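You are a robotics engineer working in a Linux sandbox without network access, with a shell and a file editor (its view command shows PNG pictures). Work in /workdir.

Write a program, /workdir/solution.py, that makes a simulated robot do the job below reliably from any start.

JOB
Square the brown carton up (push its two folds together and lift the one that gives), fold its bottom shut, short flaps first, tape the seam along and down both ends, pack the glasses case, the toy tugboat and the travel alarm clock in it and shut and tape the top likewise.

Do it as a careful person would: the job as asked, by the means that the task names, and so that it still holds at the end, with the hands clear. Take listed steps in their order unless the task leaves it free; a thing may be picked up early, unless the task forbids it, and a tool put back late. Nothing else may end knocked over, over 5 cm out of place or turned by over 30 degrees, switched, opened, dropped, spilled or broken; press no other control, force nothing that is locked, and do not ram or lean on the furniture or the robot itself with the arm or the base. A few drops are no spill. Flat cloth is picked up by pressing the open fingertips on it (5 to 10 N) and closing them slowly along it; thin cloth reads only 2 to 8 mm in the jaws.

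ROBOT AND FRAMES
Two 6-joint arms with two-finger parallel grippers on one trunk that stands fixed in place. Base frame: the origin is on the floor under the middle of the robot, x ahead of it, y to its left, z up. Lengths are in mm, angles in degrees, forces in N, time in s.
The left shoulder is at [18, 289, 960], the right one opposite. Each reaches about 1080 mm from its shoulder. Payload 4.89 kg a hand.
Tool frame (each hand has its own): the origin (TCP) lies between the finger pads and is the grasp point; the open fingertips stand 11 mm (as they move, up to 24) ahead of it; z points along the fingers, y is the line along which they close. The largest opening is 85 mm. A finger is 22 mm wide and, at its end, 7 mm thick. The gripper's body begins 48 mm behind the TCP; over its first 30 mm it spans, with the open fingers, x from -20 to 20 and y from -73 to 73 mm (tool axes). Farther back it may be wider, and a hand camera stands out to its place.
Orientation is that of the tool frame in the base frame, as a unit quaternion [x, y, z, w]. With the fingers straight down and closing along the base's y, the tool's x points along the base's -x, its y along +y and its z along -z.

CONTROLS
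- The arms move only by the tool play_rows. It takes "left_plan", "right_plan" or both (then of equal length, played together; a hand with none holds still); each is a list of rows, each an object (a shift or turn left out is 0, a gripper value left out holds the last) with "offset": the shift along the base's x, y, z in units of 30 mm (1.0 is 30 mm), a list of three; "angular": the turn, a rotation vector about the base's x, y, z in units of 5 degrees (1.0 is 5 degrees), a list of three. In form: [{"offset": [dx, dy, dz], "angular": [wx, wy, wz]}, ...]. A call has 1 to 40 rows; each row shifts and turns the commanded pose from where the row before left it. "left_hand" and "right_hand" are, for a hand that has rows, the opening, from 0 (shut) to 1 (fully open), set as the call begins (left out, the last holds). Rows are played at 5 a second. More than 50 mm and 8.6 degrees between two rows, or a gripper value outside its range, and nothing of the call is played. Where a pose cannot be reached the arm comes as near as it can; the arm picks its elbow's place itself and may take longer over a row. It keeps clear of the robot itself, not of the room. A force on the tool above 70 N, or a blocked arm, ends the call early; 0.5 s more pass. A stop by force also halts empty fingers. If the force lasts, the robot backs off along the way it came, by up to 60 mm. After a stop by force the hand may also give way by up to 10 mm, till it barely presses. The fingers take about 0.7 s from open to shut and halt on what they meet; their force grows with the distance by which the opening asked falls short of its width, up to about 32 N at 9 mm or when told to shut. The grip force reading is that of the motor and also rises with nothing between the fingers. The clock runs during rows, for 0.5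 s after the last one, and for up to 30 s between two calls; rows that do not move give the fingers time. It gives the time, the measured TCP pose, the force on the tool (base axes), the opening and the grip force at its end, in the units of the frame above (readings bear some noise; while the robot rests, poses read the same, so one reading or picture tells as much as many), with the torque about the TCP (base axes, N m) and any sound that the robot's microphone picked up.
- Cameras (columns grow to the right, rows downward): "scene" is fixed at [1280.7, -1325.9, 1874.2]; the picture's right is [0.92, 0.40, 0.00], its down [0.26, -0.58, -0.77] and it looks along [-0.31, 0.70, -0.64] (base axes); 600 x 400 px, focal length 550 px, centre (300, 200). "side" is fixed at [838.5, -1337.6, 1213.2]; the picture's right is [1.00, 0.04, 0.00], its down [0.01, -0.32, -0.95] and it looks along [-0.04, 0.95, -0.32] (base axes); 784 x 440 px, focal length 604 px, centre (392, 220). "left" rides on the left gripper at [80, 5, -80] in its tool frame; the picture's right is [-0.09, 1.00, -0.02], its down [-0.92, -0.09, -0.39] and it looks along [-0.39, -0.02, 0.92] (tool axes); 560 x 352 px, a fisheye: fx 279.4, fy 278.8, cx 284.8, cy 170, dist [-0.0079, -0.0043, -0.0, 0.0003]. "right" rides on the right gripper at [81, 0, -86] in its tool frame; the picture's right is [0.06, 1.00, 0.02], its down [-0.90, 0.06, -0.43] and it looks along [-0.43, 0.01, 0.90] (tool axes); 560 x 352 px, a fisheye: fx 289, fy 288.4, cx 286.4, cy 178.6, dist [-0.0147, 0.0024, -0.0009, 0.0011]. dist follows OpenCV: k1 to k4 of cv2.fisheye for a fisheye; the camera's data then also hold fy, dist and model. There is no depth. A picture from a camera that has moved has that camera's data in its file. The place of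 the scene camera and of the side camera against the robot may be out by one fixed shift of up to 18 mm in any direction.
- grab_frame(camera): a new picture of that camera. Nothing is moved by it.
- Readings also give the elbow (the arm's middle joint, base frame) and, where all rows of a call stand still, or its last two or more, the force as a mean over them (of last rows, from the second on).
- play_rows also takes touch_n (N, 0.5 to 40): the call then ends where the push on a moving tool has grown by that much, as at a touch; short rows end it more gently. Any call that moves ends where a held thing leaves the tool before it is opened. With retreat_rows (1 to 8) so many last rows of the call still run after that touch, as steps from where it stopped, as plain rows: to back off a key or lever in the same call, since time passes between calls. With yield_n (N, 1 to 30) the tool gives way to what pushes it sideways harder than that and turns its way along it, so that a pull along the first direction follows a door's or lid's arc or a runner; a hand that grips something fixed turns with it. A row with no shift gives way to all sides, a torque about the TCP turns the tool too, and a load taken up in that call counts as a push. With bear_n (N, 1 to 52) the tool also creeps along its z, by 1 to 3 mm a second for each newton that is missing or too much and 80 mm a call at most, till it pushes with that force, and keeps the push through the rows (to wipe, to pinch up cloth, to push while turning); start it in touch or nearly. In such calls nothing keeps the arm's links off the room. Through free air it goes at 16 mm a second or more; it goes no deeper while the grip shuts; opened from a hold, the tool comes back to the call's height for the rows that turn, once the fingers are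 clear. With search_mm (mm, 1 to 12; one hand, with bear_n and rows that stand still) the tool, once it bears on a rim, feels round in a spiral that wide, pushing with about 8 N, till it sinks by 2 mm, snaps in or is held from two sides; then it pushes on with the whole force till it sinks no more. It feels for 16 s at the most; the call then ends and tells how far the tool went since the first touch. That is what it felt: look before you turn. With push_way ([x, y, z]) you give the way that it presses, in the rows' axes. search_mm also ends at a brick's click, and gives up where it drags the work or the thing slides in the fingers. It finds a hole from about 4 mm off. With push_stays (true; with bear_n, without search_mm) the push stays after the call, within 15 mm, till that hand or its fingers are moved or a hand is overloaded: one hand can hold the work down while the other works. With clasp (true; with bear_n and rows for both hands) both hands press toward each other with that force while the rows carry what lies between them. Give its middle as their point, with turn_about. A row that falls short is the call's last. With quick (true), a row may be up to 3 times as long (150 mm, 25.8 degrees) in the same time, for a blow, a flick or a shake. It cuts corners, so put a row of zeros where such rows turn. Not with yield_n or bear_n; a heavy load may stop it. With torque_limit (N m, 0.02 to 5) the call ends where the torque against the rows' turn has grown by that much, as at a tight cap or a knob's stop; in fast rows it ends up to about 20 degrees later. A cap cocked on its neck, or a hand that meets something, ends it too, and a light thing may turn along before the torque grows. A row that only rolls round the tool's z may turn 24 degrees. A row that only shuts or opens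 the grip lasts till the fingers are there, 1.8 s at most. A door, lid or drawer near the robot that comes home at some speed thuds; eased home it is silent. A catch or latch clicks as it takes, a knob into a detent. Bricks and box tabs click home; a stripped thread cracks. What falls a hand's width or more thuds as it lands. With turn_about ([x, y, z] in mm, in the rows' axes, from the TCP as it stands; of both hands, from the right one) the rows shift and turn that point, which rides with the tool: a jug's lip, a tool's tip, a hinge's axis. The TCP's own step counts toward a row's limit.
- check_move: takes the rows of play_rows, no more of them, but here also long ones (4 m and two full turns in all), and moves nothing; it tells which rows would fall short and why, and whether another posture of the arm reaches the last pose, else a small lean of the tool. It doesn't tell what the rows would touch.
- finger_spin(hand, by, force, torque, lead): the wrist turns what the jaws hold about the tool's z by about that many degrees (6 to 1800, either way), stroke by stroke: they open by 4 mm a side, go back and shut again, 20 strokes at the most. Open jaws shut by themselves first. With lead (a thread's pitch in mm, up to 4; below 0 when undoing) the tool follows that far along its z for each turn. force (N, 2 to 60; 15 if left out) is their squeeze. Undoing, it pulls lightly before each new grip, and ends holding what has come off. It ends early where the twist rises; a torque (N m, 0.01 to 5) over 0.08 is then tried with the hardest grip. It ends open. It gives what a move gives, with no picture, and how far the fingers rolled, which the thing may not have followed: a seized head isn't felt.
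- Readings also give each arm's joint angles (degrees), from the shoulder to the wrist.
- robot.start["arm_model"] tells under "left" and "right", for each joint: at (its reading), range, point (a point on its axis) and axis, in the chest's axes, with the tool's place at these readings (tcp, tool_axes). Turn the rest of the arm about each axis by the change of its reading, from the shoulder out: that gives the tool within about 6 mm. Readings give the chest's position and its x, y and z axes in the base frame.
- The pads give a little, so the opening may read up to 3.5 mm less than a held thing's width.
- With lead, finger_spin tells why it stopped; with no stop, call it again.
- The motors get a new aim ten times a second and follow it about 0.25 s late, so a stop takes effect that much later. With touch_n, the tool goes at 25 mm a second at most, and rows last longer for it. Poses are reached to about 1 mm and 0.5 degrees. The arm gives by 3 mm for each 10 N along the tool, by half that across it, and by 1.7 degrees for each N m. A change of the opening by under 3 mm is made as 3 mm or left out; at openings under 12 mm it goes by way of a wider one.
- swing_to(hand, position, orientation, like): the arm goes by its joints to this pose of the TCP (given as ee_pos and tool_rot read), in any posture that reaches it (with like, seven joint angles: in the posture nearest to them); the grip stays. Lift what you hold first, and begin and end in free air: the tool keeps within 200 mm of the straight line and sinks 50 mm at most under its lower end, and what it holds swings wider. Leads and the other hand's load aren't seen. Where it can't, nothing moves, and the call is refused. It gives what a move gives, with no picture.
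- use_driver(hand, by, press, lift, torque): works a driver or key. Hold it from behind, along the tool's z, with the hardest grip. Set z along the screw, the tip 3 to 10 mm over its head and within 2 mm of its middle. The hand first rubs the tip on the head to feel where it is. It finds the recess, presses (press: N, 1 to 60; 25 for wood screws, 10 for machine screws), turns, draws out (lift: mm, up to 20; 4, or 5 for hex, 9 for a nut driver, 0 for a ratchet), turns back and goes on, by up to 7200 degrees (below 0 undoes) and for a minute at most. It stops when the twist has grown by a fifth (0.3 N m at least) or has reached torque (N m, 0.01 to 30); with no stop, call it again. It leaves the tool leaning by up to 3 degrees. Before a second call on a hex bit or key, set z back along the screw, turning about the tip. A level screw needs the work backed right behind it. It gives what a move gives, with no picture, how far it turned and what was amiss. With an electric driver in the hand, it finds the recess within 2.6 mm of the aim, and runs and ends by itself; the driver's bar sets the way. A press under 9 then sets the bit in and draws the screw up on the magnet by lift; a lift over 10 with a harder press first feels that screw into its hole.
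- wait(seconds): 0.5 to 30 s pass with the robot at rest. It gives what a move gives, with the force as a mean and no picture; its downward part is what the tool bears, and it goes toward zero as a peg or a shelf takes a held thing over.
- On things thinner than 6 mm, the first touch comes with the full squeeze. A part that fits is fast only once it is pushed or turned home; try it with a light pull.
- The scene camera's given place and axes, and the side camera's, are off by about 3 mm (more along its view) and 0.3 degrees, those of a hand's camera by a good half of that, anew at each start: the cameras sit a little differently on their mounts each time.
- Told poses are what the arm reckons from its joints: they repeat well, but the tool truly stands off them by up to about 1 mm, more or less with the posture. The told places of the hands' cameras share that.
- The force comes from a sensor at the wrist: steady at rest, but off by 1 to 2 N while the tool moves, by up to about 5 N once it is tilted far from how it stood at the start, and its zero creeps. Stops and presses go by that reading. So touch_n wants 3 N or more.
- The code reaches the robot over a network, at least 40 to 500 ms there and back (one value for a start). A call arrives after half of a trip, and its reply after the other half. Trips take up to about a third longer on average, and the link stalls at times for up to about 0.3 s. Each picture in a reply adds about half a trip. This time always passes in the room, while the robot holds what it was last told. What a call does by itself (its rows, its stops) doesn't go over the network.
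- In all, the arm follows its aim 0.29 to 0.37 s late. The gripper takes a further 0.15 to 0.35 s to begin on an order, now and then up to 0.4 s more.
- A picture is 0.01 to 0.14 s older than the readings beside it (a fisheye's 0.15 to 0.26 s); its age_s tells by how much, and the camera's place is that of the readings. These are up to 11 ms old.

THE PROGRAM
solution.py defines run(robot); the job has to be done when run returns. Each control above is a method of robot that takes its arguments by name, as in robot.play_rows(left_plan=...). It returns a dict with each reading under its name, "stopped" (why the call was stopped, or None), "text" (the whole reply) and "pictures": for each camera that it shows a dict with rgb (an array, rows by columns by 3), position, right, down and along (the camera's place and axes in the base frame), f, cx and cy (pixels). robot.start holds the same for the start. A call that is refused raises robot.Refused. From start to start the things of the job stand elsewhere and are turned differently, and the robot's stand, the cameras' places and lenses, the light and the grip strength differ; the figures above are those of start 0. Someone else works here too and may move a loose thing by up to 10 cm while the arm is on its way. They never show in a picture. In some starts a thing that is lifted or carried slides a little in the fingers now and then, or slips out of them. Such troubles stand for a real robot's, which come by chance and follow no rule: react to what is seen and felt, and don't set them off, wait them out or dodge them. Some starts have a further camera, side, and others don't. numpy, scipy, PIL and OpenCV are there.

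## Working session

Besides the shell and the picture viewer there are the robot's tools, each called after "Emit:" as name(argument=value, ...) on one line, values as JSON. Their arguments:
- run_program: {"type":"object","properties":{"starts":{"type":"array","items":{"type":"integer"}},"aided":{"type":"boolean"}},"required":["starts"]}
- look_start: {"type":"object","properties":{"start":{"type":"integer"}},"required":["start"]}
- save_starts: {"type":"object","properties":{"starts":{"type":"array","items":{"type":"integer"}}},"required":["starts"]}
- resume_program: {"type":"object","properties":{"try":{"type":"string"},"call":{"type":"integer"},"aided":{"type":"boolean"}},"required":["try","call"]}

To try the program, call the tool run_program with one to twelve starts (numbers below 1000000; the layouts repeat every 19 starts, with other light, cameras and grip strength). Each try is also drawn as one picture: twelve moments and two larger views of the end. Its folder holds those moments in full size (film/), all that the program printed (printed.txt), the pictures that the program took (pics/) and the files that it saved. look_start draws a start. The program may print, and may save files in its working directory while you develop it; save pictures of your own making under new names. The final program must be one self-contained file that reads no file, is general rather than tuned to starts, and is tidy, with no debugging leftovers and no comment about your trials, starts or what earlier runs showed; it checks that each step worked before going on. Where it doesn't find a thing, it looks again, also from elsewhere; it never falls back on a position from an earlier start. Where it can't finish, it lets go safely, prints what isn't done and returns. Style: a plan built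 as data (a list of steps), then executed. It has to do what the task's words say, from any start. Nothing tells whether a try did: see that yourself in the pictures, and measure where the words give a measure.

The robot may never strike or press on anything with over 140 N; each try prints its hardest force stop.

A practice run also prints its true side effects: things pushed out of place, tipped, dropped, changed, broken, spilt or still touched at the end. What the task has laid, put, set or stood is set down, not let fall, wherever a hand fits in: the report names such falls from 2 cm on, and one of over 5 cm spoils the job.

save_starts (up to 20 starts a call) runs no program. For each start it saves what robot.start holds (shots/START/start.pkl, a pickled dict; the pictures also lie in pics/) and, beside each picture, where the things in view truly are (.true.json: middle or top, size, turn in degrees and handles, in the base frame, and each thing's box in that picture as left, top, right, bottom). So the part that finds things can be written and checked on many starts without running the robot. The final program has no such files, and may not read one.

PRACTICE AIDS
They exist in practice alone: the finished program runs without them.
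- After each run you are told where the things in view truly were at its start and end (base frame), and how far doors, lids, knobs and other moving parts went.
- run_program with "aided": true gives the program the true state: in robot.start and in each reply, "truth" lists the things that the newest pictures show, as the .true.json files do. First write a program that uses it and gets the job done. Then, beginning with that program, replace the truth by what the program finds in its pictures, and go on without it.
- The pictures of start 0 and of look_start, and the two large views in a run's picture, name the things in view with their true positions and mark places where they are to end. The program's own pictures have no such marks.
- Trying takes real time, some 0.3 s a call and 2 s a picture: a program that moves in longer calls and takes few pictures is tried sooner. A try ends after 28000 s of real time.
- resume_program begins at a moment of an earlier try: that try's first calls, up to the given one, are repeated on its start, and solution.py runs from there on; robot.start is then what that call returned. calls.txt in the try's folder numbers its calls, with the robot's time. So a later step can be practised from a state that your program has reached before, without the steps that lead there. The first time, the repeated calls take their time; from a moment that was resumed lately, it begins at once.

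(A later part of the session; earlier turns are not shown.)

```bash
cd /workdir && cat src/h_worker.py
```

```text
# ---------------------------------------------------------------- judging and making manoeuvres

AMPLE = 25.0


def postures(places, moves):
    """Runs through a manoeuvre in many frames at once; yields hand, joints, riding spheres and whether it flew there."""
    opening, load = dict.fromkeys(HANDS, STROKE), dict.fromkeys(HANDS, NOTHING)
    for kind, ways, options in moves:
        for hand in [options['hand']] if 'hand' in options else ways:
            opening[hand] = options.get('opening', options.get('width', opening[hand]))
            load[hand] = NOTHING if kind == 'release' else options.get('load', load[hand])
        for moment in list(zip(*ways.values()))[::-3][::-1]:
            yield kind == 'fly', {hand: (joints_for(hand, places @ pose), np.vstack([hand_balls(opening[hand]), load[hand]]))
                                  for hand, pose in zip(ways, moment)}


def reach_room(places, moves):
    """For each frame, the degrees left to the joints' limits all through a manoeuvre."""
    room, last = np.full(len(places), AMPLE), {}
    for flown, moment in postures(places, moves):
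        for hand, (q, _) in moment.items():
            jump = 0 if flown else np.nan_to_num(np.abs(q - last[hand]).max(-1))
            room, last[hand] = np.min([room, joint_room(q), 100 - jump + 0 * room], 0), q
    return room


class Worker(Bench):
    """Makes manoeuvres. Each kind of move is a method that takes the hands' ways in the base frame."""

    def __init__(self, robot):
        super().__init__(robot)
        self.offset, self.slip, self.zero = {}, {}, self.forces()

    def room(self, places, moves, skip, body=None, extra=()):
        """For each frame, the least room (mm or degrees) that the arms have in a manoeuvre around `body`."""
        room = reach_room(places, moves)
        kept, balls = room > 0, {}
        for _, moment in postures(places[kept], moves) if kept.any() else ():
            balls.update({hand: arm_balls(hand, *posture) for hand, posture in moment.items()})
            gaps = [room[kept]] + ([link_gap(*balls.values())] if len(balls) == 2 else [])
            for hand in moment:
                centres, radii = part(balls[hand], LINKS)
                gaps += [own_gap(balls[hand]), (centres[..., 2] - radii).min(-1) - self.table]
                gaps += [box_gap(part(balls[hand], MOVING), box) for box in [*self.boxes(skip), *extra]]
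                if body:
                    local = (centres - places[kept, None, :3, 3]) @ places[kept, :3, :3]
                    gaps.append(box_gap((local, radii), box_around(np.eye(4), body.bounds)))
            room[kept] = np.min(gaps, 0)
        return room

    def best(self, place, variants, skip, body=None, least=0):
        """The first variant of a manoeuvre that has ample room in one frame, or else the one with most room."""
        chosen = None
        for moves in variants:
            room = self.room(place[None], moves, skip, body)[0] if least < AMPLE else least
            if room > least:
                chosen, least = moves, room
        if chosen is None:
            raise Trouble('the arms have no room for this')
        return chosen

    def perform(self, place, moves):
        moves = within(place, moves)
        first = next(hand for each in moves for hand in each.ways)
        self.make_way(first, [pose for each in moves for pose in each.ways.get(first, [])])
        self.sounds, self.offset, self.slip = [], dict.fromkeys(HANDS, 0 * Z), dict.fromkeys(HANDS, np.eye(4))
        for kind, ways, options in moves:
            if kind == 'fly':
                self.offset.update(dict.fromkeys(ways, 0 * Z))
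            ways = {hand: [moved(pose @ self.slip[hand], self.offset[hand]) for pose in way] for hand, way in ways.items()}
            getattr(self, kind)(ways, **options)
            trace(self, place, kind, ways)  # DEBUG

    def fly(self, ways, opening=None):
        for hand, (pose,) in ways.items():
            self.travel(hand, pose, opening)
        self.wait(0.5)
        self.zero.update({hand: self.force(hand) for hand in ways})

    def glide(self, ways, step=20):
        self.play(ways, step, rest=3)

    def feel(self, ways, force, stiffness, step=10):
        """Goes toward the last pose as far as it takes to push with that force; later poses are shifted alike."""
        zero = self.forces()
        self.glide({hand: way[:-1] for hand, way in ways.items()}, step)
        self.press({hand: unit((way[-1] - way[-2])[:3, 3]) for hand, way in ways.items()}, force, stiffness, zero)
        for hand, way in ways.items():
            self.offset[hand] = self.offset[hand] + (self.aim[hand] - way[-1])[:3, 3]

    def roll(self, ways, force, stiffness):
        """Comes down on a surface from the first pose, and keeps pressing on it through the others."""
        (hand, (clear, *way)), = ways.items()
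        self.glide({hand: [clear]}, 8)
        zero, toward, depth = self.forces(), unit((way[0] - clear)[:3, 3]), 0
        for pose in way:
            self.glide({hand: [moved(pose, depth * toward)]}, 7)
            self.press({hand: toward}, force, stiffness, zero)
            depth = (self.aim[hand] - pose)[:3, 3] @ toward
        self.offset[hand] = self.offset[hand] + (depth - force / stiffness) * toward

    def creep(self, ways, force=6):
        if self.play(ways, 5, rest=3, touch_n=force):
            raise Trouble('something is in the way of the %s hand' % ' or the '.join(ways))

    def bear(self, ways, force):
        self.play(ways, 2.5, rest=3, touch_n=force)

    def land(self, ways):
        (hand, (pose,)), = ways.items()
        touched = self.play({hand: moved(pose, 15 * Z)}, 5, touch_n=10) or self.play({hand: moved(pose, -15 * Z)}, 1.2, touch_n=4)
        if not touched or distance(self.aim[hand], pose)[0] > 35:
            raise Trouble('the %s hand cannot set its load down' % hand)

    def dwell(self, _, seconds, bearing=None):
        self.wait(seconds)
        for hand, force in (bearing or {}).items():
            if np.linalg.norm(self.force(hand) - self.zero[hand]) < force:
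                raise Trouble('the %s hand has missed its flap' % hand)

    def hear(self, _, sound):
        if sound not in ' '.join(self.sounds):
            raise Trouble('the tape was not heard to ' + sound)

    def take(self, _, hand, width, load):
        self.grip(hand, 0)
        self.hold(_, hand, width, load)

    def hold(self, _, hand, width, load):
        if not 0.6 * width < self.opening(hand) < width + 8:
            raise Trouble('the %s hand does not hold what it should' % hand)
        self.load[hand] = load

    def gauge(self, _, hand, grip):
        """Sees from its hub how far the gun has slid and sagged in the jaws; later poses make up for that."""
        gun = self.pose(hand) @ inv(grip)
        sight = Sight((self.shot(hand)[0], (NOTHING[:, :3], NOTHING[:, 3])), gun @ frame((30, 5, 55)), (55, 55), 0.7)
        sight.colour -= math.log(255)
        found = fit([sight], 'red', [HUB], [(0, 0, sag) for sag in (0, 8, 16)], lambda *slip: gun @ slipped(grip, *slip))
        change = inv(gun) @ found.pose
        x, sag = (change @ grip - grip)[0, 3], math.degrees(math.asin(change[0, 2]))
        print('  gauge %.1f %.1f q%.2f' % (x, sag, found.quality))  # DEBUG
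        if found.quality < 0.4 or abs(x) > 20 or abs(sag) > 16:
            raise Trouble('the tape gun sits askew in the hand')
        self.slip[hand] = inv(grip) @ made_up(grip, x, sag)

    def release(self, _, hand, opening):
        self.load[hand] = NOTHING
        self.grip(hand, opening)

    def verify(self, _, name, hands):
        """Makes sure, from where the hands hover, that a thing still is where it was seen."""
        sights = [self.sight(self.shot(hand), self.others(name)) for hand in hands]
        shape = self.shapes[name]
        misfit = doubt(sights, shape.tint, [apply(self.places[name], body) for body in shape.bodies])
        print('  verify %s %.2f' % (name, misfit))  # DEBUG
        if misfit > self.doubts.get(name, 0.15) + 0.2:
            self.doubts[name] = misfit
            raise Trouble('the %s has moved' % name)
```

```bash
cd /workdir && cat src/i_steps.py
```

```text
# ---------------------------------------------------------------- laying out the work

LOOSE = (CARTON,) + GOODS
LYING, UPENDED, UPRIGHT = 77.0, HALF_HEIGHT + FLAP, HALF_HEIGHT
AREA = 75.0


def squared_at(flat):
    """The frame of the squared carton, with its x toward the right hand, and the roll that brings its bottom up."""
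    reverse = lifter_at(flat) == 'left'
    return flat @ placed(-75, 0, 0, 180 * reverse), 90 if reverse else -90


def lifter_at(flat):
    return 'right' if flat[1, 0] < 0 else 'left'


def ground(place, moves, shape):
    """The part of the table that a manoeuvre on the carton needs for itself, as a box."""
    points = [block(*shape.bounds)]
    for _, moment in postures(place[None], moves):
        for hand, posture in moment.items():
            (centres,), radii = part(arm_balls(hand, *posture), MOVING)
            local = apply(inv(place), centres)
            low = local[:, 2] - radii < AREA
            points += [local[low] + side * radii[low, None] for side in (-1, 1)]
    return box_around(place, card(*points).bounds)


class Planner(Worker):
    """Chooses where on the table the work is done, and brings the things to where the arms can handle them."""

    def __init__(self, robot):
        super().__init__(robot)
        self.work_spot = self.flat_spot = self.held = None
        self.reserved = {}
        self.quarter = self.side = 0

    def spots(self, bounds, pitch, yaws, margin):
        """Frames all over the table in which a thing lies well within its edges."""
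        grid = apply(self.top, block(*[np.arange(-h, h, pitch) for h in HALF_TABLE], [0]))
        grid = grid[np.linalg.norm(grid[:, :2], axis=1) < 1150]
        places = np.array([frame(point) for point in grid])[:, None] @ np.array([turn(Z, yaw) for yaw in yaws])
        places = places.reshape(-1, 4, 4)
        return places[self.on_table(spread(places, block(*bounds))).min(-1) > margin]

    def strain(self, places, needs, skip, extra=()):
        """For each frame, how cramped the arms are by a list of needs, each met by any of its variants."""
        strain = np.zeros(len(places))
        for variants, body in needs:
            kept = np.isfinite(strain)
            room = np.max([self.room(places[kept], moves, skip, body, extra) for moves in variants], 0)
            strain[kept] += np.where(room > 0, np.exp(-room / 8), np.inf)
        return strain

    def clearance(self, name, places, boxes):
        """How far a thing in each of these frames is from all the boxes."""
        balls = self.shapes[name].balls
        return np.min([box_gap((spread(places, balls[:, :3]), balls[:, 3]), box) for box in boxes], 0)

    def choose_spots(self):
        tall = standing(UPENDED)
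        turns = [([turning(hand, *heights, -90, *clasp) for clasp in CLASPS], tall)
                 for hand in HANDS for heights in ((UPENDED, LYING), (LYING, UPRIGHT))]
        needs = [need for middle in (UPENDED, UPRIGHT) for need in (
            ([folding_short(middle)], standing(middle)),
            (tapings(middle), standing(middle, 90, 90)),
            ([folding_first(middle, *fold) for fold in FOLDS], standing(middle)),
            *[([folding_long(middle, hand, side) for hand in HANDS], standing(middle)) for side in (1, -1)])]
        packs = [([packing(self.shapes[name], *hold) for hold in using_grips(self.shapes[name])[::2]], None) for name in GOODS]
        places = self.spots(tall.bounds, 20, range(-70, -15, 5), 45)
        places = places[np.linalg.norm(places[:, :2, 3] - (600, 0), axis=1) < 200]
        strain = self.strain(places, needs + turns + packs, LOOSE) + np.exp((100 - self.on_table(places[:, :3, 3])) / 30)
        if not np.isfinite(strain).any():
            raise Trouble('no spot of the table suits both arms')
        self.work_spot = places[np.argmin(strain)]
        print('  work', self.work_spot[:3, 3].round(), round(yaw_of(self.work_spot)), round(strain.min(), 2))  # DEBUG
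        self.reserved['working'] = [ground(self.work_spot, self.best(self.work_spot, variants, LOOSE, body), lying(UPENDED, UPENDED))
                                    for variants, body in needs + turns]
        self.choose_flat_spot()
        if not self.can_lift(GUN, [GUN, *LOOSE]):
            with contextlib.suppress(OutOfReach):
                self.reserved['sliding'].append(box_around(self.drawing(GUN, [GUN, *LOOSE])[-1], TAPE_GUN.bounds))

    def choose_flat_spot(self):
        """Finds a spot for squaring the carton to which it can be slid, and reserves that and the way there."""
        start, places = self.places[CARTON], self.spots(FLAT.bounds, 30, [*range(-160, -10, 10), *range(20, 170, 10)], -20)
        places = places[np.linalg.norm(places[:, :2, 3] - self.work_spot[:2, 3], axis=1) < 250]
        cost = np.array([distance(start, place)[1] / 300 + distance(squared_at(place)[0], self.work_spot)[0] / 600 for place in places])
        for hand in HANDS:
            own = np.array([lifter_at(place) == hand for place in places])
            cost[own] += self.strain(places[own], [([squaring(hand)], None)], LOOSE)
        for k in np.argsort(cost)[:np.isfinite(cost).sum()]:
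            way = self.slideway(start, places[k], self.boxes(LOOSE))
            try:
                self.clasp_for(squared_at(places[k])[0], LYING, UPENDED, squared_at(places[k])[1], LOOSE, 10)
                self.slide_for(way, LOOSE)
            except Trouble:
                continue
            self.flat_spot = places[k]
            print('  flat', self.flat_spot[:3, 3].round(), round(yaw_of(self.flat_spot)), round(cost[k], 2))  # DEBUG
            self.reserved['squaring'] = [ground(places[k], squaring(lifter_at(places[k])), FLAT)]
            self.reserved['sliding'] = [box_around(place, [*(FLAT.bounds[:2] + (-15, 15)), (0, AREA)]) for place in way[1:]]
            return
        raise Trouble('the carton cannot be brought to where both arms reach it')

    def slideway(self, start, goal, boxes):
        """Poses through which the flat carton slides from start to goal past the boxes, or None."""
        share = np.linspace(0, 1, 11)
        for late in (1, 2, 4):
            way = np.array([frame((goal - start)[:3, 3] * (1 - (1 - t) ** late)) @ start @ turn(Z, yaw_of(inv(start) @ goal) * t ** late)
                            for t in share])
            clear = self.clearance(CARTON, way, boxes)
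            if np.all(clear >= np.minimum(clear[0] - 4 + 40 * share, 15)):
                return list(way)
        return None

    def slide_for(self, way, skip):
        if way is None:
            raise Trouble('something is in the way of the carton')
        touches = [placed(x, 0, 7, yaw) @ tool_at(0 * Z, leaning(X, lean), X, (11 * (lean > 0), 0, 11))
                   for lean in (0, 30) for x in (0, -80, 80) for yaw in range(0, 360, 90)]
        return self.best(way[0], [dragging(CARTON, hand, touch, 7, [inv(way[0]) @ place for place in way[1:]], opening=STROKE)
                                  for touch in touches for hand in HANDS], skip)

    def clasp_for(self, place, before, after, degrees, skip, least=0):
        goal = inv(place) @ self.work_spot
        return together(*[self.best(place, [turning(hand, before, after, degrees, *clasp, goal) for clasp in CLASPS],
                                    skip, None, least) for hand in HANDS])

    def awkwardness(self, name, places, grips):
        shape, gone = self.shapes[name], GOODS[:GOODS.index(name)] if name in GOODS else ()
        carton = box_around(self.work_spot, (closed(UPENDED) if name == GUN else standing(UPRIGHT)).bounds + (-15, 15))
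        return self.strain(places, [([borrowing(shape, *hold) for hold in grips(shape)], None)], [name, *gone], [carton])

    def can_lift(self, name, skip):
        shape, place = self.shapes[name], self.places[name]
        return any(self.room(place[None], picking(shape, *hold), skip)[0] > 0 for hold in carrying_grips(shape)[0])

    def is_handy(self, name, grips=using_grips):
        """Whether a thing lies out of the way of the work, and so that it can be taken as its use requires."""
        place = self.places[name][None]
        return self.clearance(name, place, sum(self.reserved.values(), []))[0] > 5 and self.awkwardness(name, place, grips)[0] < 0.5

    def neighbourliness(self, name, places):
        """How far a thing in each of these frames keeps from the other things, and from the hands that are to take them."""
        gaps, box = [self.clearance(name, places, self.boxes([name])) - 13], box_around(np.eye(4), self.shapes[name].bounds)
        for other in set(self.others(name)) & {GUN, *GOODS}:
            shape, place = self.shapes[other], self.places[other]
            _, grip = max(using_grips(shape), key=lambda hold: self.room(place[None], picking(shape, *hold), [name, other])[0])
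            balls = hand_balls(grip_width(shape, grip) + 22)
            gaps.append(box_gap((spread(inv(places) @ place @ grip, balls[:, :3]), balls[:, 3]), box))
        return np.min(gaps, 0)

    def park(self, name, grips=using_grips):
        """Carries a thing to a handy place. Returns False if no hand can do so from where it lies."""
        start, shape = self.places[name], self.shapes[name]
        places = self.spots(np.maximum(shape.bounds, -110), 30, range(0, 360, 15), 25)
        clear = np.minimum(self.clearance(name, places, sum(self.reserved.values(), [])), self.neighbourliness(name, places)) - 12
        places, clear = places[clear > 0], clear[clear > 0]
        cost = self.awkwardness(name, places, grips) + 0.5 * np.exp(-clear / 20) + np.exp(-self.on_table(places[:, :3, 3]) / 60)
        cost += [distance(start, place)[0] / 1000 + distance(start, place)[1] / 1000 for place in places]
        places, cost, options = places[np.argsort(cost)[:400]], np.sort(cost)[:400], []
        for holds in carrying_grips(shape):
            for hand, grip in [] if options else holds:
                room = self.room(start[None], picking(shape, hand, grip), [name])[0]
                if room > 0 and len(places):
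                    total = cost + 2 * np.exp(-room / 8) + self.strain(places, [([putting(shape, hand, grip)], None)], [name])
                    options += [(total.min(), hand, grip, places[np.argmin(total)])] * int(np.isfinite(total).any())
        if not options:
            return False
        _, hand, grip, place = min(options, key=lambda option: option[0])
        print('  park', name, hand, place[:3, 3].round(), round(yaw_of(place)), round(_, 2))  # DEBUG
        self.pick(name, hand, grip)
        self.put(name, hand, grip, place)
        return True

    def pick(self, name, hand, grip):
        self.held = name, hand, grip
        self.perform(self.places[name], picking(self.shapes[name], hand, grip))
        del self.things[name]

    def put(self, name, hand, grip, place):
        self.perform(place, putting(self.shapes[name], hand, grip))
        self.note(name, place)
        self.held = None

    def pulls(self, name, hand, skip):
        """The shifts that best bring a thing nearer to a hand and into the open, in the thing's own frame."""
        place = self.places[name]
        shifts = np.array([(*point, 0) for length in (130, 70) for point in circle(0, 0, length)])
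        ways = np.array([[place @ frame(share * shift) for shift in shifts] for share in (0, 0.15, 0.5, 1)])
        clear, ends = self.clearance(name, ways, self.boxes(skip)), ways[-1, :, :3, 3]
        cost = np.linalg.norm(ends - shoulder(hand), axis=1).clip(min=850) - 0.3 * clear[-1].clip(max=100)
        free = (clear.min(0) > min(clear[0, 0] - 3, 20)) & (self.on_table(ends) > 55)
        return [frame(shifts[k]) for k in np.argsort(cost) if free[k]][:4]

    def drawing(self, name, skip):
        """The means, hand and moves by which a thing is drawn, by its top, to where it is easier to take; and that place."""
        place, shape = self.places[name], self.shapes[name]
        for means, hand in itertools.product(SLANTS, sorted(HANDS, key=lambda each: np.linalg.norm(shoulder(each) - place[:3, 3]))):
            if means is raking and (name != GUN or CASE not in self.things or self.shapes[CASE] is not GLASSES_CASE):
                break
            home, pulls = unit(apply(inv(place), shoulder(hand)) * (1, 1, 0)), self.pulls(name, hand, skip)
            slants = np.concatenate([np.array([turn(Z, yaw) for yaw in range(0, 360, 3)]) @ slant for slant in SLANTS[means]])
            on_roll = [(38, 10, 56) + radius * home for radius in (20, 32, 42, 47)]
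            for point in [(-138, -16, 47)] + on_roll if name == GUN else [shape.bounds[2][1] * Z]:
                touches = moved(slants, point)
                room = self.room(place @ touches, [move('fly', {hand: np.eye(4)}, opening=0)], skip)
                touches = touches[np.argsort(-room, kind='stable')[:min(25, np.sum(room > 0))]]
                for pull in [pull for pull in pulls if self.on_table(apply(place, [point, apply(pull, point)])).min() > 20]:
                    with contextlib.suppress(Trouble):
                        return means, hand, self.best(place, [means(name, hand, touch, pull) for touch in touches], skip), place @ pull
        raise OutOfReach('the %s lies out of reach' % name)

    def draw(self, name):
        means, hand, moves, goal = self.drawing(name, [name])
        if means is raking:
            _, grip = self.fetch(CASE, lambda _: [(hand, turn(Z, yaw) @ RAKE_GRIP) for yaw in (0, 180)])[0]
            self.pick(CASE, hand, grip)
        self.perform(self.places[name], moves)
        self.note(name, goal)
        if means is raking:
            self.put(CASE, hand, grip, self.places[CASE])

    def fetch(self, name, grips=using_grips):
        """Sees to it that a thing lies handy. Returns the hands and grips that can take it for its use."""
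        for _ in range(7):
            place, shape = self.locate(name), self.shapes[name]
            if self.is_handy(name, grips):
                return [hold for hold in grips(shape) if self.room(place[None], borrowing(shape, *hold), [name])[0] > 4]
            if not self.park(name, grips):
                near = [other for other in self.others(name) if other in GOODS and self.clearance(name, place, [self.things[other]]) < 45]
                for other in near:
                    self.locate(other)
                if not any(map(self.park, near)):
                    self.draw(name)
        raise Trouble('the %s cannot be taken' % name)


# ---------------------------------------------------------------- the steps of the job

class Packer(Planner):
    """Each step ends with a check and raises Trouble if it fails; it can then be taken again."""

    def survey(self):
        if self.top is None:
            self.shift(dict.fromkeys(HANDS, 80 * Z))
        shots = self.overview()
        self.table = table_level(shots[2:])
        self.find_table(shots)
        self.feel_table()
        missing = set(self.find_table(shots)) - {LEAFLET}
        if missing:
            raise Trouble('not found: ' + ', '.join(sorted(missing)))

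    def clear_spots(self):
        for name in GOODS:
            if not self.is_handy(name):
                self.fetch(name)

    def slide_carton(self):
        for _ in range(4):
            place = self.locate(CARTON)
            length, angle = distance(place, self.flat_spot)
            if length < 15 and angle < 4:
                del self.reserved['sliding']
                return
            way = self.slideway(place, self.flat_spot, self.boxes([CARTON]))
            self.perform(place, self.slide_for(way, [CARTON]))
            self.note(CARTON, self.flat_spot)
        raise Trouble('the carton does not slide')

    def fetch_gun(self):
        """A gun that is out of reach stops the job only once the tape is needed."""
        with contextlib.suppress(OutOfReach):
            self.fetch(GUN)

    def reshape(self, moves, place, shape):
        """Makes a manoeuvre on the carton, and looks whether that left it in the new shape."""
        self.forms[CARTON] = [shape, self.shapes[CARTON]]
        self.perform(self.places[CARTON], moves)
        self.note(CARTON, place, max(self.forms[CARTON], key=lambda form: form.bounds[2, 1]))
        self.locate(CARTON)
        if self.shapes[CARTON] is not shape:
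            raise Trouble('the carton has not taken its new shape')
        self.forms[CARTON] = [shape]

    def square(self, shape):
        flat = self.places[CARTON]
        if self.shapes[CARTON] is FLAT:
            place, self.quarter = squared_at(flat)
            self.reshape(self.best(flat, [squaring(lifter_at(flat))], [CARTON]), place, shape)

    def roll_over(self, before, after, shape):
        if self.shapes[CARTON] is not shape:
            degrees = self.quarter if after == UPENDED else -90
            self.reshape(self.clasp_for(self.places[CARTON], before, after, degrees, [CARTON]), self.work_spot, shape)
        self.reserved.pop('squaring', None)

    def settle(self, middle, variants, skip, body=None):
        """The number of a manoeuvre's roomiest variant. If the carton has strayed too far for it, it is first carried back."""
        for _ in range(3):
            place = self.places[CARTON]
            rooms = np.array([self.room(np.array([place, self.work_spot]), moves, skip, body) for moves in variants])
            here, there = rooms.max(0)
            if here > np.clip(there - 3, 0, 4) and distance(place, self.work_spot)[0] < 40:
                return rooms[:, 0].argmax()
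            if there <= 0:
                break
            self.reshape(self.clasp_for(place, middle, middle, 0, [CARTON]), self.work_spot, self.shapes[CARTON])
        raise Trouble('the arms have no room around the carton')

    def fold_short(self, middle):
        self.settle(middle, [folding_short(middle)], [CARTON])
        self.reshape(folding_short(middle), self.places[CARTON], standing(middle, 72))

    def fold_first(self, middle, *shapes):
        if self.shapes[CARTON] is not shapes[self.side > 0]:
            variants = [folding_first(middle, *fold) for fold in FOLDS]
            chosen = self.settle(middle, variants, [CARTON], standing(middle))
            self.side = FOLDS[chosen][1]
            self.reshape(variants[chosen], self.places[CARTON], shapes[self.side > 0])

    def fold_second(self, middle, shape):
        if self.shapes[CARTON] is not shape:
            variants = [folding_long(middle, hand, -self.side) for hand in HANDS]
            self.reshape(variants[self.settle(middle, variants, [CARTON], standing(middle))], self.places[CARTON], shape)

    def tape(self, middle, shut):
        if self.shapes[CARTON] is shut and self.is_taped(middle + HALF_HEIGHT):
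            return
        (hand, grip), = self.fetch(GUN)
        weight = WEIGHTS[self.settle(middle, tapings(middle), [CARTON, GUN], standing(middle, 90, 90))]
        self.forms[CARTON] = [shut, standing(middle, 90, AJAR)]
        self.pick(GUN, hand, grip)
        self.perform(self.places[CARTON], taping(middle, grip, *weight))
        self.put(GUN, hand, grip, self.places[GUN])
        self.locate(CARTON)
        if self.shapes[CARTON] is not shut or not self.is_taped(middle + HALF_HEIGHT):
            raise Trouble('the tape does not hold the seam and both ends')

    def pack(self, name):
        holds, shape = self.fetch(name), self.shapes[name]
        hand, grip = holds[self.settle(UPRIGHT, [packing(shape, *hold) for hold in holds], [CARTON, name])]
        self.pick(name, hand, grip)
        self.perform(self.places[CARTON], packing(shape, hand, grip))
        del self.forms[name]
        self.held = None
        self.locate(CARTON)

    def withdraw(self, hand):
        if self.room_gap(self.balls(hand)) < 15:
            self.shift({hand: -25 * self.aim[hand][:3, 2]}, step=10)
        for _ in range(5):
            if self.room_gap(self.balls(hand)) < 15:
                self.shift({hand: 45 * Z}, step=15)
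        if self.held and hand == self.held[1]:
            name, _, grip = self.held
            if len(self.load[hand]) and self.opening(hand) > 10:
                self.put(name, hand, grip, self.places[name])
            self.load[hand], self.held = NOTHING, None
            self.note(name, self.places[name])
        self.rest(hand)

    def let_go(self):
        """Takes both hands back as well as can be, and lays what one of them still holds where it was taken from."""
        for hand in 3 * sorted(HANDS, key=lambda each: len(self.load[each])):
            with contextlib.suppress(Trouble, self.robot.Refused):
                self.withdraw(hand)

    def attempt(self, step, arguments):
        """Takes a step until it works; returns None then, or else the trouble that kept it from working."""
        troubles = []
        while len(troubles) < 10 and all(troubles.count(each) < 3 or 'left the tool' in each for each in troubles):
            try:
                if troubles and self.work_spot is not None:
                    self.locate(CARTON)
                step(self, *arguments)
                return None
            except (Trouble, self.robot.Refused) as trouble:
                troubles.append(str(trouble).split(';')[0])
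                troubled(self, troubles[-1])  # DEBUG
                self.let_go()
        return troubles[-1]


def closing(side, middle):
    return [('fold the short %s flaps' % side, Packer.fold_short, middle),
            ('fold the first long %s flap' % side, Packer.fold_first, middle,
             standing(middle, 85, AJAR, 0), standing(middle, 85, 0, AJAR)),
            ('fold the second long %s flap' % side, Packer.fold_second, middle, standing(middle, 90, AJAR)),
            ('tape the ' + side, Packer.tape, middle, closed(middle))]


PLAN = [
    ('find the table and the things on it', Packer.survey),
    ('choose where to work', Packer.choose_spots),
    ('put aside what is in the way', Packer.clear_spots),
    ('slide the carton within reach of both hands', Packer.slide_carton),
    ('bring the tape gun within reach', Packer.fetch_gun),
    ('square the carton up', Packer.square, lying(UPENDED, UPENDED)),
    ('turn its bottom up', Packer.roll_over, LYING, UPENDED, standing(UPENDED)),
    *closing('bottom', UPENDED),
    ('lay the carton on its side', Packer.roll_over, UPENDED, LYING, lying(UPENDED, HALF_HEIGHT)),
    ('stand it on its bottom', Packer.roll_over, LYING, UPRIGHT, standing(UPRIGHT)),
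    *[('pack the ' + name, Packer.pack, name) for name in GOODS],
    *closing('top', UPRIGHT),
    ('take the hands clear', Packer.rest, *HANDS)]


def run(robot):
    packer = Packer(robot)
    for number, (text, step, *arguments) in enumerate(PLAN):
        trouble = packer.attempt(step, arguments)
        if trouble:
            print('Could not %s: %s.' % (text, trouble))
            print('Not done: %s.' % '; '.join(entry[0] for entry in PLAN[number:-1]))
            return
    print('The carton is packed, shut and taped.')
```

```bash
cd /workdir && cat src/e_things.py src/f_moves.py
```

```text
# ---------------------------------------------------------------- the things, each in a frame that lies on the table

Shape = collections.namedtuple('Shape', 'name tint bodies bounds balls', defaults=[NOTHING])
CARTON, GUN, CASE, BOAT, CLOCK, LEAFLET = 'carton', 'tape gun', 'glasses case', 'toy tugboat', 'alarm clock', 'leaflet'
GOODS = (CASE, BOAT, CLOCK)
HALF_LENGTH, HALF_WIDTH, HALF_HEIGHT, FLAP = 113.75, 78.5, 50.0, 74.0
AJAR = 45.0
ROLLER = np.array([141.5, -50.5, 29])


def card(*bodies):
    points = np.vstack(bodies)
    return Shape(CARTON, 'brown', list(bodies), np.column_stack([points.min(0), points.max(0)]))


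def lying(near, far):
    return card(block((-HALF_LENGTH, HALF_LENGTH), (-near, far), (0, 2 * HALF_WIDTH)))


def standing(middle, short=0, near=0, far=None):
    """The carton with its middle at that height; its upper short flaps, and the long ones at -y and +y, are folded by these angles."""
    def flap(out, hinge, half, angle):
        return np.array([out * hinge + np.cross(Z, out) * along + Z * rim + leaning(-out, angle) * up
                         for along in (-half, half) for up in (0, FLAP)])

    rim = middle + HALF_HEIGHT
    return card(*[flap(out, HALF_LENGTH, HALF_WIDTH - 5, short) - 4 * Z for out in (-X, X)],
                flap(-Y, HALF_WIDTH, HALF_LENGTH - 5, near), flap(Y, HALF_WIDTH, HALF_LENGTH - 5, near if far is None else far),
                block((-HALF_LENGTH, HALF_LENGTH), (-HALF_WIDTH, HALF_WIDTH), (0, rim)))


def closed(middle):
    """The carton with its upper flaps down; its bounds leave them room to spring back."""
    return standing(middle, 90, 90)._replace(bounds=standing(middle, 90, AJAR).bounds)


def small(name, tint, size, outline, low, high):
    """A thing to be packed. Its tint shows within an outline, of which the half at +y is given, between two heights."""
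    x, y, z = np.array(size) / 2
    body = prism([(u, side * v) for u, v in outline for side in (-1, 1)], low, high)
    return Shape(name, tint, [body], ((-x, x), (-y, y), (0, 2 * z)),
                 block(np.array([-1, 0, 1]) * max(x - y, 0), [0], [z], [max(y, z) + 6]))


FLAT = card(block((-185, 185), (-123, 123), (2, 9)))._replace(
    balls=block(np.linspace(-185, 185, 13), np.linspace(-123, 123, 9), [5], [0]))
LABEL = block((25, 125), (-30, 30), [8])
TAPE_ROLL = prism(circle(38, 10, 55) + circle(141, -50, 14), 0, 56)
HUB = prism(circle(36.5, 10, 36), 54, 55)
TAPE_GUN = Shape(GUN, 'red', [block((-153, -26), (-26, -6), (13, 46)), HUB], ((-154, 154), (-63, 63), (0, 58)),
                 np.array([(x, y, 29, 34) for x, y in circle(38, 10, 23)[::3] + [(95, -20), (130, -40)]]
                          + [(x, -16, 29, 22) for x in (-50, -90, -132)]))
GLASSES_CASE = small(CASE, 'blue', (140, 52, 32), [(-70, 18), (-62, 26), (62, 26), (70, 18)], 4, 28)
SHAPES = [
    Shape(LEAFLET, 'printed', [np.array([(x, y, z) for x in (-210, 210) for y, z in ((-96, 0), (40, 265))], float)],
          ((-210, 210), (-96, 96), (0, 265))),
    TAPE_GUN,
    FLAT,
    GLASSES_CASE,
    small(CASE, 'blue', (140, 32, 52), [(-69, 14), (69, 14)], 4, 48),
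    small(BOAT, 'red', (92, 42, 44), [(-46, 14), (-36, 21), (15, 21), (46, 0)], 6, 22),
    small(BOAT, 'red', (92, 60, 42), [(-44, 11), (44, 11)], 2, 40),
    small(CLOCK, 'yellow', (30, 56, 54), [(-14, 27), (14, 27)], 3, 49),
    small(CLOCK, 'yellow', (54, 56, 30), [(-26, 27), (26, 27)], 2, 28)]


def box_around(pose, bounds):
    return pose @ frame(np.mean(bounds, 1)), np.ptp(bounds, axis=1) / 2




# ---------------------------------------------------------------- manoeuvres: lists of moves in a thing's frame

Move = collections.namedtuple('Move', 'kind ways options')
LEG = 47


def move(kind, *moments, **options):
    """A move through moments, each of which gives poses by hand. `kind` names the method of Worker that makes it."""
    return Move(kind, {hand: [moment[hand] for moment in moments] for hand in (moments[0] if moments else ())}, options)


def within(place, moves):
    return [each._replace(ways={hand: [place @ pose for pose in way] for hand, way in each.ways.items()}) for each in moves]


def together(one, two):
    return [a._replace(ways={**a.ways, **b.ways}) for a, b in zip(one, two)]


def grip_on(shape, along, lean, camera):
    """A grip across a thing's y axis; the hand leans toward the thing's +x, and the camera is on that (+1) side or not."""
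    point = (along, -16, 32) if shape.name == GUN else (along, 0, max(31, shape.bounds[2][1] - 16))
    return tool_at(point, leaning(X, lean), camera * X)


def using_grips(shape):
    """The hands and grips with which a thing can be put to its use."""
    if shape.name == GUN:
        return [('right', GUN_GRIP)]
    along, lean = {CASE: (-10, -10), BOAT: (0, -10), CLOCK: (0, 25)}[shape.name]
    return [(hand, grip_on(shape, along * camera, lean * camera, camera)) for hand in HANDS for camera in (1, -1)]


def slipped(grip, x, y, sag):
    """Where the gun is, in the frame in which it was taken, after it has slid and sagged in the jaws."""
    return moved(turn_about(grip[:3, 3], Y, sag), (x, y, 0))


def made_up(grip, slide, sag):
    """The grip that puts the roller of a gun that has slipped where it belongs."""
    return turn_about(ROLLER, Y, 0.35 * sag) @ inv(slipped(grip, slide, 0, sag)) @ grip


def carrying_grips(shape):
    """The hands and grips with which a thing can be carried: plain ones, then those for tight corners."""
    spare = shape.bounds[0][1] - 32
    plain, tight = [(0, 0, lean) for lean in (0, -25, 25)], [(90, 0, lean) for lean in (0, -30, 30)]
    if shape.name == GUN:
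        plain, tight = [(0, -60, lean) for lean in (0, -25, -50)], [(0, -60, 25)]
    elif spare > 0:
        tight = [(0, side * spare / 2, side * lean) for side in (-1, 1) for lean in (20, 42)]
    return [[(hand, turn(Z, yaw) @ grip_on(shape, along, lean, camera))
             for hand in HANDS for yaw, along, lean in kind for camera in (1, -1)] for kind in (plain, tight)]


def grip_width(shape, grip):
    return 22 if shape.name == GUN else np.ptp(shape.bounds, axis=1) @ np.abs(grip[:3, 1])


def holding(kind, shape, hand, grip):
    load = np.column_stack([apply(inv(grip), shape.balls[:, :3]), shape.balls[:, 3]])
    return move(kind, hand=hand, width=grip_width(shape, grip), load=load)


def picking(shape, hand, grip):
    return [move('fly', {hand: moved(grip, 75 * Z)}, opening=grip_width(shape, grip) + 22),
            move('verify', name=shape.name, hands=[hand]),
            move('creep', {hand: grip}),
            move('verify', name=shape.name, hands=[hand]),
            holding('take', shape, hand, grip),
            move('glide', {hand: moved(grip, 75 * Z)})]


def putting(shape, hand, grip):
    return [holding('hold', shape, hand, grip),
            move('fly', {hand: moved(grip, (120 if shape.name == GUN else 75) * Z)}),
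            move('land', {hand: grip}),
            move('release', hand=hand, opening=grip_width(shape, grip) + 22),
            move('glide', {hand: moved(grip, 75 * Z)})]


def borrowing(shape, hand, grip):
    return picking(shape, hand, grip) + putting(shape, hand, grip)


def dragging(name, hand, touch, force, places, **options):
    """Fingertips press on a thing's top and take it along over the table, through poses given in its own frame."""
    return [move('fly', {hand: moved(touch @ frame(-30 * Z), 35 * Z)}, **options),
            move('verify', name=name, hands=[hand]),
            move('feel', {hand: moved(touch, 5 * Z)}, {hand: moved(touch, -force / 2.5 * Z)}, force=force, stiffness=3),
            move('glide', *[{hand: place @ moved(touch, -force / 2.5 * Z)} for place in places], step=8),
            move('glide', {hand: places[-1] @ moved(touch, 60 * Z)})]


def fingering(name, hand, touch, pull):
    return dragging(name, hand, touch, 19 if name == GUN else 5, [pull], opening=0)


def raking(name, hand, touch, pull):
    """The far end of the glasses case, held on edge, stands in for a fingertip."""
    return [holding('hold', GLASSES_CASE, hand, RAKE_GRIP)] + dragging(name, hand, touch, 10, [pull])


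def squaring(lifter):
    """Pushes the flat carton's folds together, raises the one at +x and bends the walls well past square."""
    def hold(push, lean=0):
        return tool_at((push - 185, 0, 1 + 22 * sin(lean)), leaning(-X, lean), -X, (-11, 0, 21))

    def lift(angle, push=0):
        lean, up = np.interp(angle, [40, 90], [0, -15]), np.interp(angle, [10, 50], [7.7, 20])
        radius, up = (np.interp(angle, [108, 125], [130, 112]), 0) if angle > 90 - lean else (150, up)
        point = (35 + radius * cos(angle) + 3.5 * sin(angle) - push, 0,
                 3.5 + radius * sin(angle) - 3.5 * cos(angle) * min(1, angle / 40))
        return tool_at(point, leaning(X, lean), X, (-11, 0, 21 - up))

    def both(angle, push, z=0):
        return {holder: moved(hold(push, np.interp(angle, [20, 80], [0, 35])), z * Z),
                lifter: moved(lift(angle, push * (angle <= 20)), z * Z)}

    holder = OTHER[lifter]
    rise = [(3, 8), (4, 8), (6, 8), (8, 7.2), (10, 5.6), (13, 4), (16, 2.8), (20, 1.6)] + [(a, 2) for a in range(25, 111, 5)]
    return [move('fly', both(2, -14, 60), opening=51),
            move('verify', name=CARTON, hands=HANDS),
            move('glide', both(2, -14), step=10),
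            move('feel', both(2, 2), both(2, 8), force=40, stiffness=6.6),
            move('glide', *[both(*each) for each in rise]),
            move('glide', {holder: moved(hold(-30, 35), 3 * Z)}, {holder: moved(hold(-60, 30), 100 * Z)},
                 {holder: moved(hold(-60, 10), 170 * Z)}),
            move('bear', *[{lifter: lift(angle)} for angle in range(115, 146, 5)], force=12),
            move('dwell', seconds=4),
            move('glide', *[{lifter: lift(angle)} for angle in range(125, 64, -10)], {lifter: moved(lift(65), (45, 0, 60))})]


def turning(hand, before, after, degrees, lean, bias, goal=np.eye(4)):
    """One hand's share in clasping the carton by its ends and rolling it over, its middle from height `before` to `after`."""
    def clasp(place, height, share, gap):
        pose = tool_at(out * (HALF_LENGTH + gap), leaning(out, lean), camera * Z, (11 * camera, 0, 21))
        return {hand: place @ frame(height * Z) @ turn(X, bias + (share - 0.5) * degrees) @ pose}

    start, aloft = np.eye(4), 168 if degrees else before + 20
    out, camera = MIRROR[hand] * X, 1 if lean > 42 else -1
    return [move('fly', clasp(start, before + 30, 0, 50), opening=51),
            move('verify', name=CARTON, hands=HANDS),
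            move('glide', clasp(start, before, 0, 40)),
            move('feel', clasp(start, before, 0, 1), clasp(start, before, 0, -4), force=12, stiffness=3.5, step=7),
            move('glide', clasp(start, aloft, 0, -4),
                 *[clasp(place, aloft, (k + 1) / 15, -4) for k, place in enumerate(between(start, goal, 15))]),
            move('glide', clasp(goal, after + 1, 1, -4), step=10),
            move('glide', clasp(goal, after + 1, 1, 15), step=5),
            move('glide', clasp(goal, after + 30, 1, 35))]


def folding_short(middle):
    """Bends both short flaps far in, so that they stay nearly shut."""
    def on_flaps(angle, off=0, up=0):
        poses = {}
        for hand, side in MIRROR.items():
            out = side * X
            point = out * 112 + Z * (middle + 44 + up) + leaning(-out, angle) * 55 + leaning(out, 90 - angle) * (2 + off)
            poses[hand] = tool_at(point, leaning(out, 20), out, (np.interp(angle, [40, 100], [-11, 11]), 0, 24.5))
        return poses

    return [move('fly', on_flaps(0, 25, 60), opening=0),
            move('verify', name=CARTON, hands=HANDS),
            move('glide', on_flaps(0, 25), *[on_flaps(angle) for angle in np.linspace(0, 124, 14)], step=12),
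            move('dwell', seconds=5, bearing=dict.fromkeys(HANDS, 1)),
            move('glide', on_flaps(100), on_flaps(80), on_flaps(60), on_flaps(30, 0, 90))]


def folding_long(middle, hand, side):
    """Folds a long flap by bearing on its edge, which doesn't push the carton away."""
    def on_edge(angle, up=0):
        point = out * 76.75 + Z * (middle + 48 + 1.75 * sin(angle) + up) + leaning(-out, angle) * np.interp(angle, [15, 35], [72, 76])
        contact = np.interp(angle, [20, 75], [-2, -5]), 0, 21
        return {hand: tool_at(point, leaning(out, np.interp(angle, [30, 75], [15, 26])), out, contact)}

    out = side * Y
    return [move('fly', on_edge(0, 40), opening=51),
            move('glide', on_edge(0, 10)),
            move('creep', *[on_edge(angle) for angle in range(0, 76, 5)], force=25),
            move('dwell', seconds=5, bearing={hand: 2.5}),
            move('glide', on_edge(60, 3), on_edge(45, 3), on_edge(30, 3), on_edge(20, 70), on_edge(-25, 110))]


def folding_first(middle, hand, side):
    """Folds a long flap while the other hand keeps the short ones down."""
    weight = tool_at(Z * (middle + 44) - 41 * side * Y, leaning(-side * Y, 14), -side * Y, (11, 0, 11))
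    down, up = {OTHER[hand]: weight}, {OTHER[hand]: moved(weight, (0, 10 * side, 115))}
    return [move('fly', up, opening=STROKE),
            move('creep', down, force=15),
            *folding_long(middle, hand, side),
            move('glide', up)]


def taping(middle, grip, along, lean, twist):
    """The left hand keeps the flaps down while the gun rolls up one end, along the seam and down the other end."""
    def gun(x, z, pitch):
        nose = X * cos(pitch) - Z * sin(pitch)
        return {'right': frame((x, 0, z), np.column_stack([nose, np.cross(Y, nose), Y])) @ frame(-ROLLER) @ grip}

    def astride(z):
        return {'left': tool_at((70, 0, z), leaning(X, 24), X, (11, 0, 11))}

    def beside(z):
        camera = 1 if lean < 40 else -1
        return {'left': placed(along, -66, z, twist - 90) @ tool_at(0 * Z, leaning(X, lean), camera * X, (11 * camera, 0, 22.5))}

    return within(placed(0, 0, middle + HALF_HEIGHT, 180), [
        holding('hold', TAPE_GUN, 'right', grip),
        move('fly', astride(95), opening=STROKE),
        move('verify', name=CARTON, hands=['left']),
        move('feel', astride(40), astride(0), astride(-2), force=16, stiffness=3),
        move('fly', gun(-185, -30, 72)),
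        move('gauge', hand='right', grip=grip),
        move('roll', gun(-140, -LEG, 72), *[gun(-126, z, 72) for z in np.linspace(-LEG, -7, 4)], force=5.6, stiffness=0.6),
        move('hear', sound='rip'),
        move('glide', gun(-129, -7, 75), gun(-129, 3, 85), gun(-124, 12, 92), gun(-114, 16, 100), step=5),
        move('roll', gun(-104, 17, 108), *[gun(x, 12, 108) for x in np.linspace(-104, -25, 4)], force=7.5, stiffness=2.3),
        move('glide', astride(50)),
        move('fly', beside(55), opening=40),
        move('feel', beside(4), beside(-3), force=14, stiffness=3),
        move('roll', gun(-25, 14, 108), *[gun(x, 12, 108) for x in np.linspace(-25, 106, 5)], force=7.5, stiffness=2.3),
        move('glide', gun(106, 15, 112), gun(116, 16, 124), gun(126, 11, 134), gun(131, 1, 141), step=5),
        move('roll', gun(131, -8, 141), *[gun(126, z, 141) for z in np.linspace(-8, -LEG, 4)], force=5.6, stiffness=0.7),
        move('glide', gun(120, -LEG, 124), step=5),
        move('hear', sound='snap'),
        move('glide', gun(150, 8 - LEG, 124), gun(175, 10, 120)),
        move('glide', beside(60))])


def tapings(middle):
    """For planning: each way to tape, every move made once with the gun sitting true and once with it sagged."""
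    return [list(itertools.chain(*zip(*[taping(middle, made_up(GUN_GRIP, 0, sag), *weight) for sag in (0, 8)]))) for weight in WEIGHTS]


def packing(shape, hand, grip):
    """Lowers a thing to its place on the carton's floor; the hand is tilted so that it fits between the flaps."""
    x, y, tilt = {CASE: (-15, -26, -18), BOAT: (-15, 26, 18), CLOCK: (91 - shape.bounds[0][1] / 2, 0, 0)}[shape.name]
    height = 8 + grip[2, 3] * cos(tilt) + grip_width(shape, grip) / 2 * abs(sin(tilt))
    pose = frame((x, y, height)) @ turn(X, tilt) @ turn(Z, 180 * (grip[0, 0] > 0)) @ frame(axes=grip[:3, :3])
    return [holding('hold', shape, hand, grip),
            move('fly', {hand: moved(pose, 205 * Z)}),
            move('verify', name=CARTON, hands=[hand]),
            move('land', {hand: pose}),
            holding('hold', shape, hand, grip),
            move('release', hand=hand, opening=grip_width(shape, grip) + 8),
            move('glide', {hand: pose @ frame(-25 * Z)}, {hand: moved(pose, 205 * Z)}, step=12)]


GUN_GRIP = grip_on(TAPE_GUN, -54, -37, 1)
RAKE_GRIP = tool_at((-45, 0, 26), leaning(X, -50), X)

# The variants among which the roomiest is chosen.
CLASPS = list(itertools.product((55, 45, 65, 28, 36), (0, 15, -15, 30)))
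WEIGHTS = [(0, 30, 20), (0, 50, 20), (50, 55, 0)]
SLANTS = {fingering: [tool_at(0 * Z, leaning(X, lean), Z) @ turn(Z, roll) @ frame((9, -roll / 4, -22))
                      for lean in range(21, 72, 3) for roll in (0, -20, 20)],
          raking: [turn(Y, pitch) @ turn(X, -roll * side) @ frame((-66, -24 * side, -16)) @ RAKE_GRIP
                   for roll in (90, 78) for pitch in range(48, 12, -4) for side in (-1, 1)]}
FOLDS = list(itertools.product(HANDS, (1, -1)))
```

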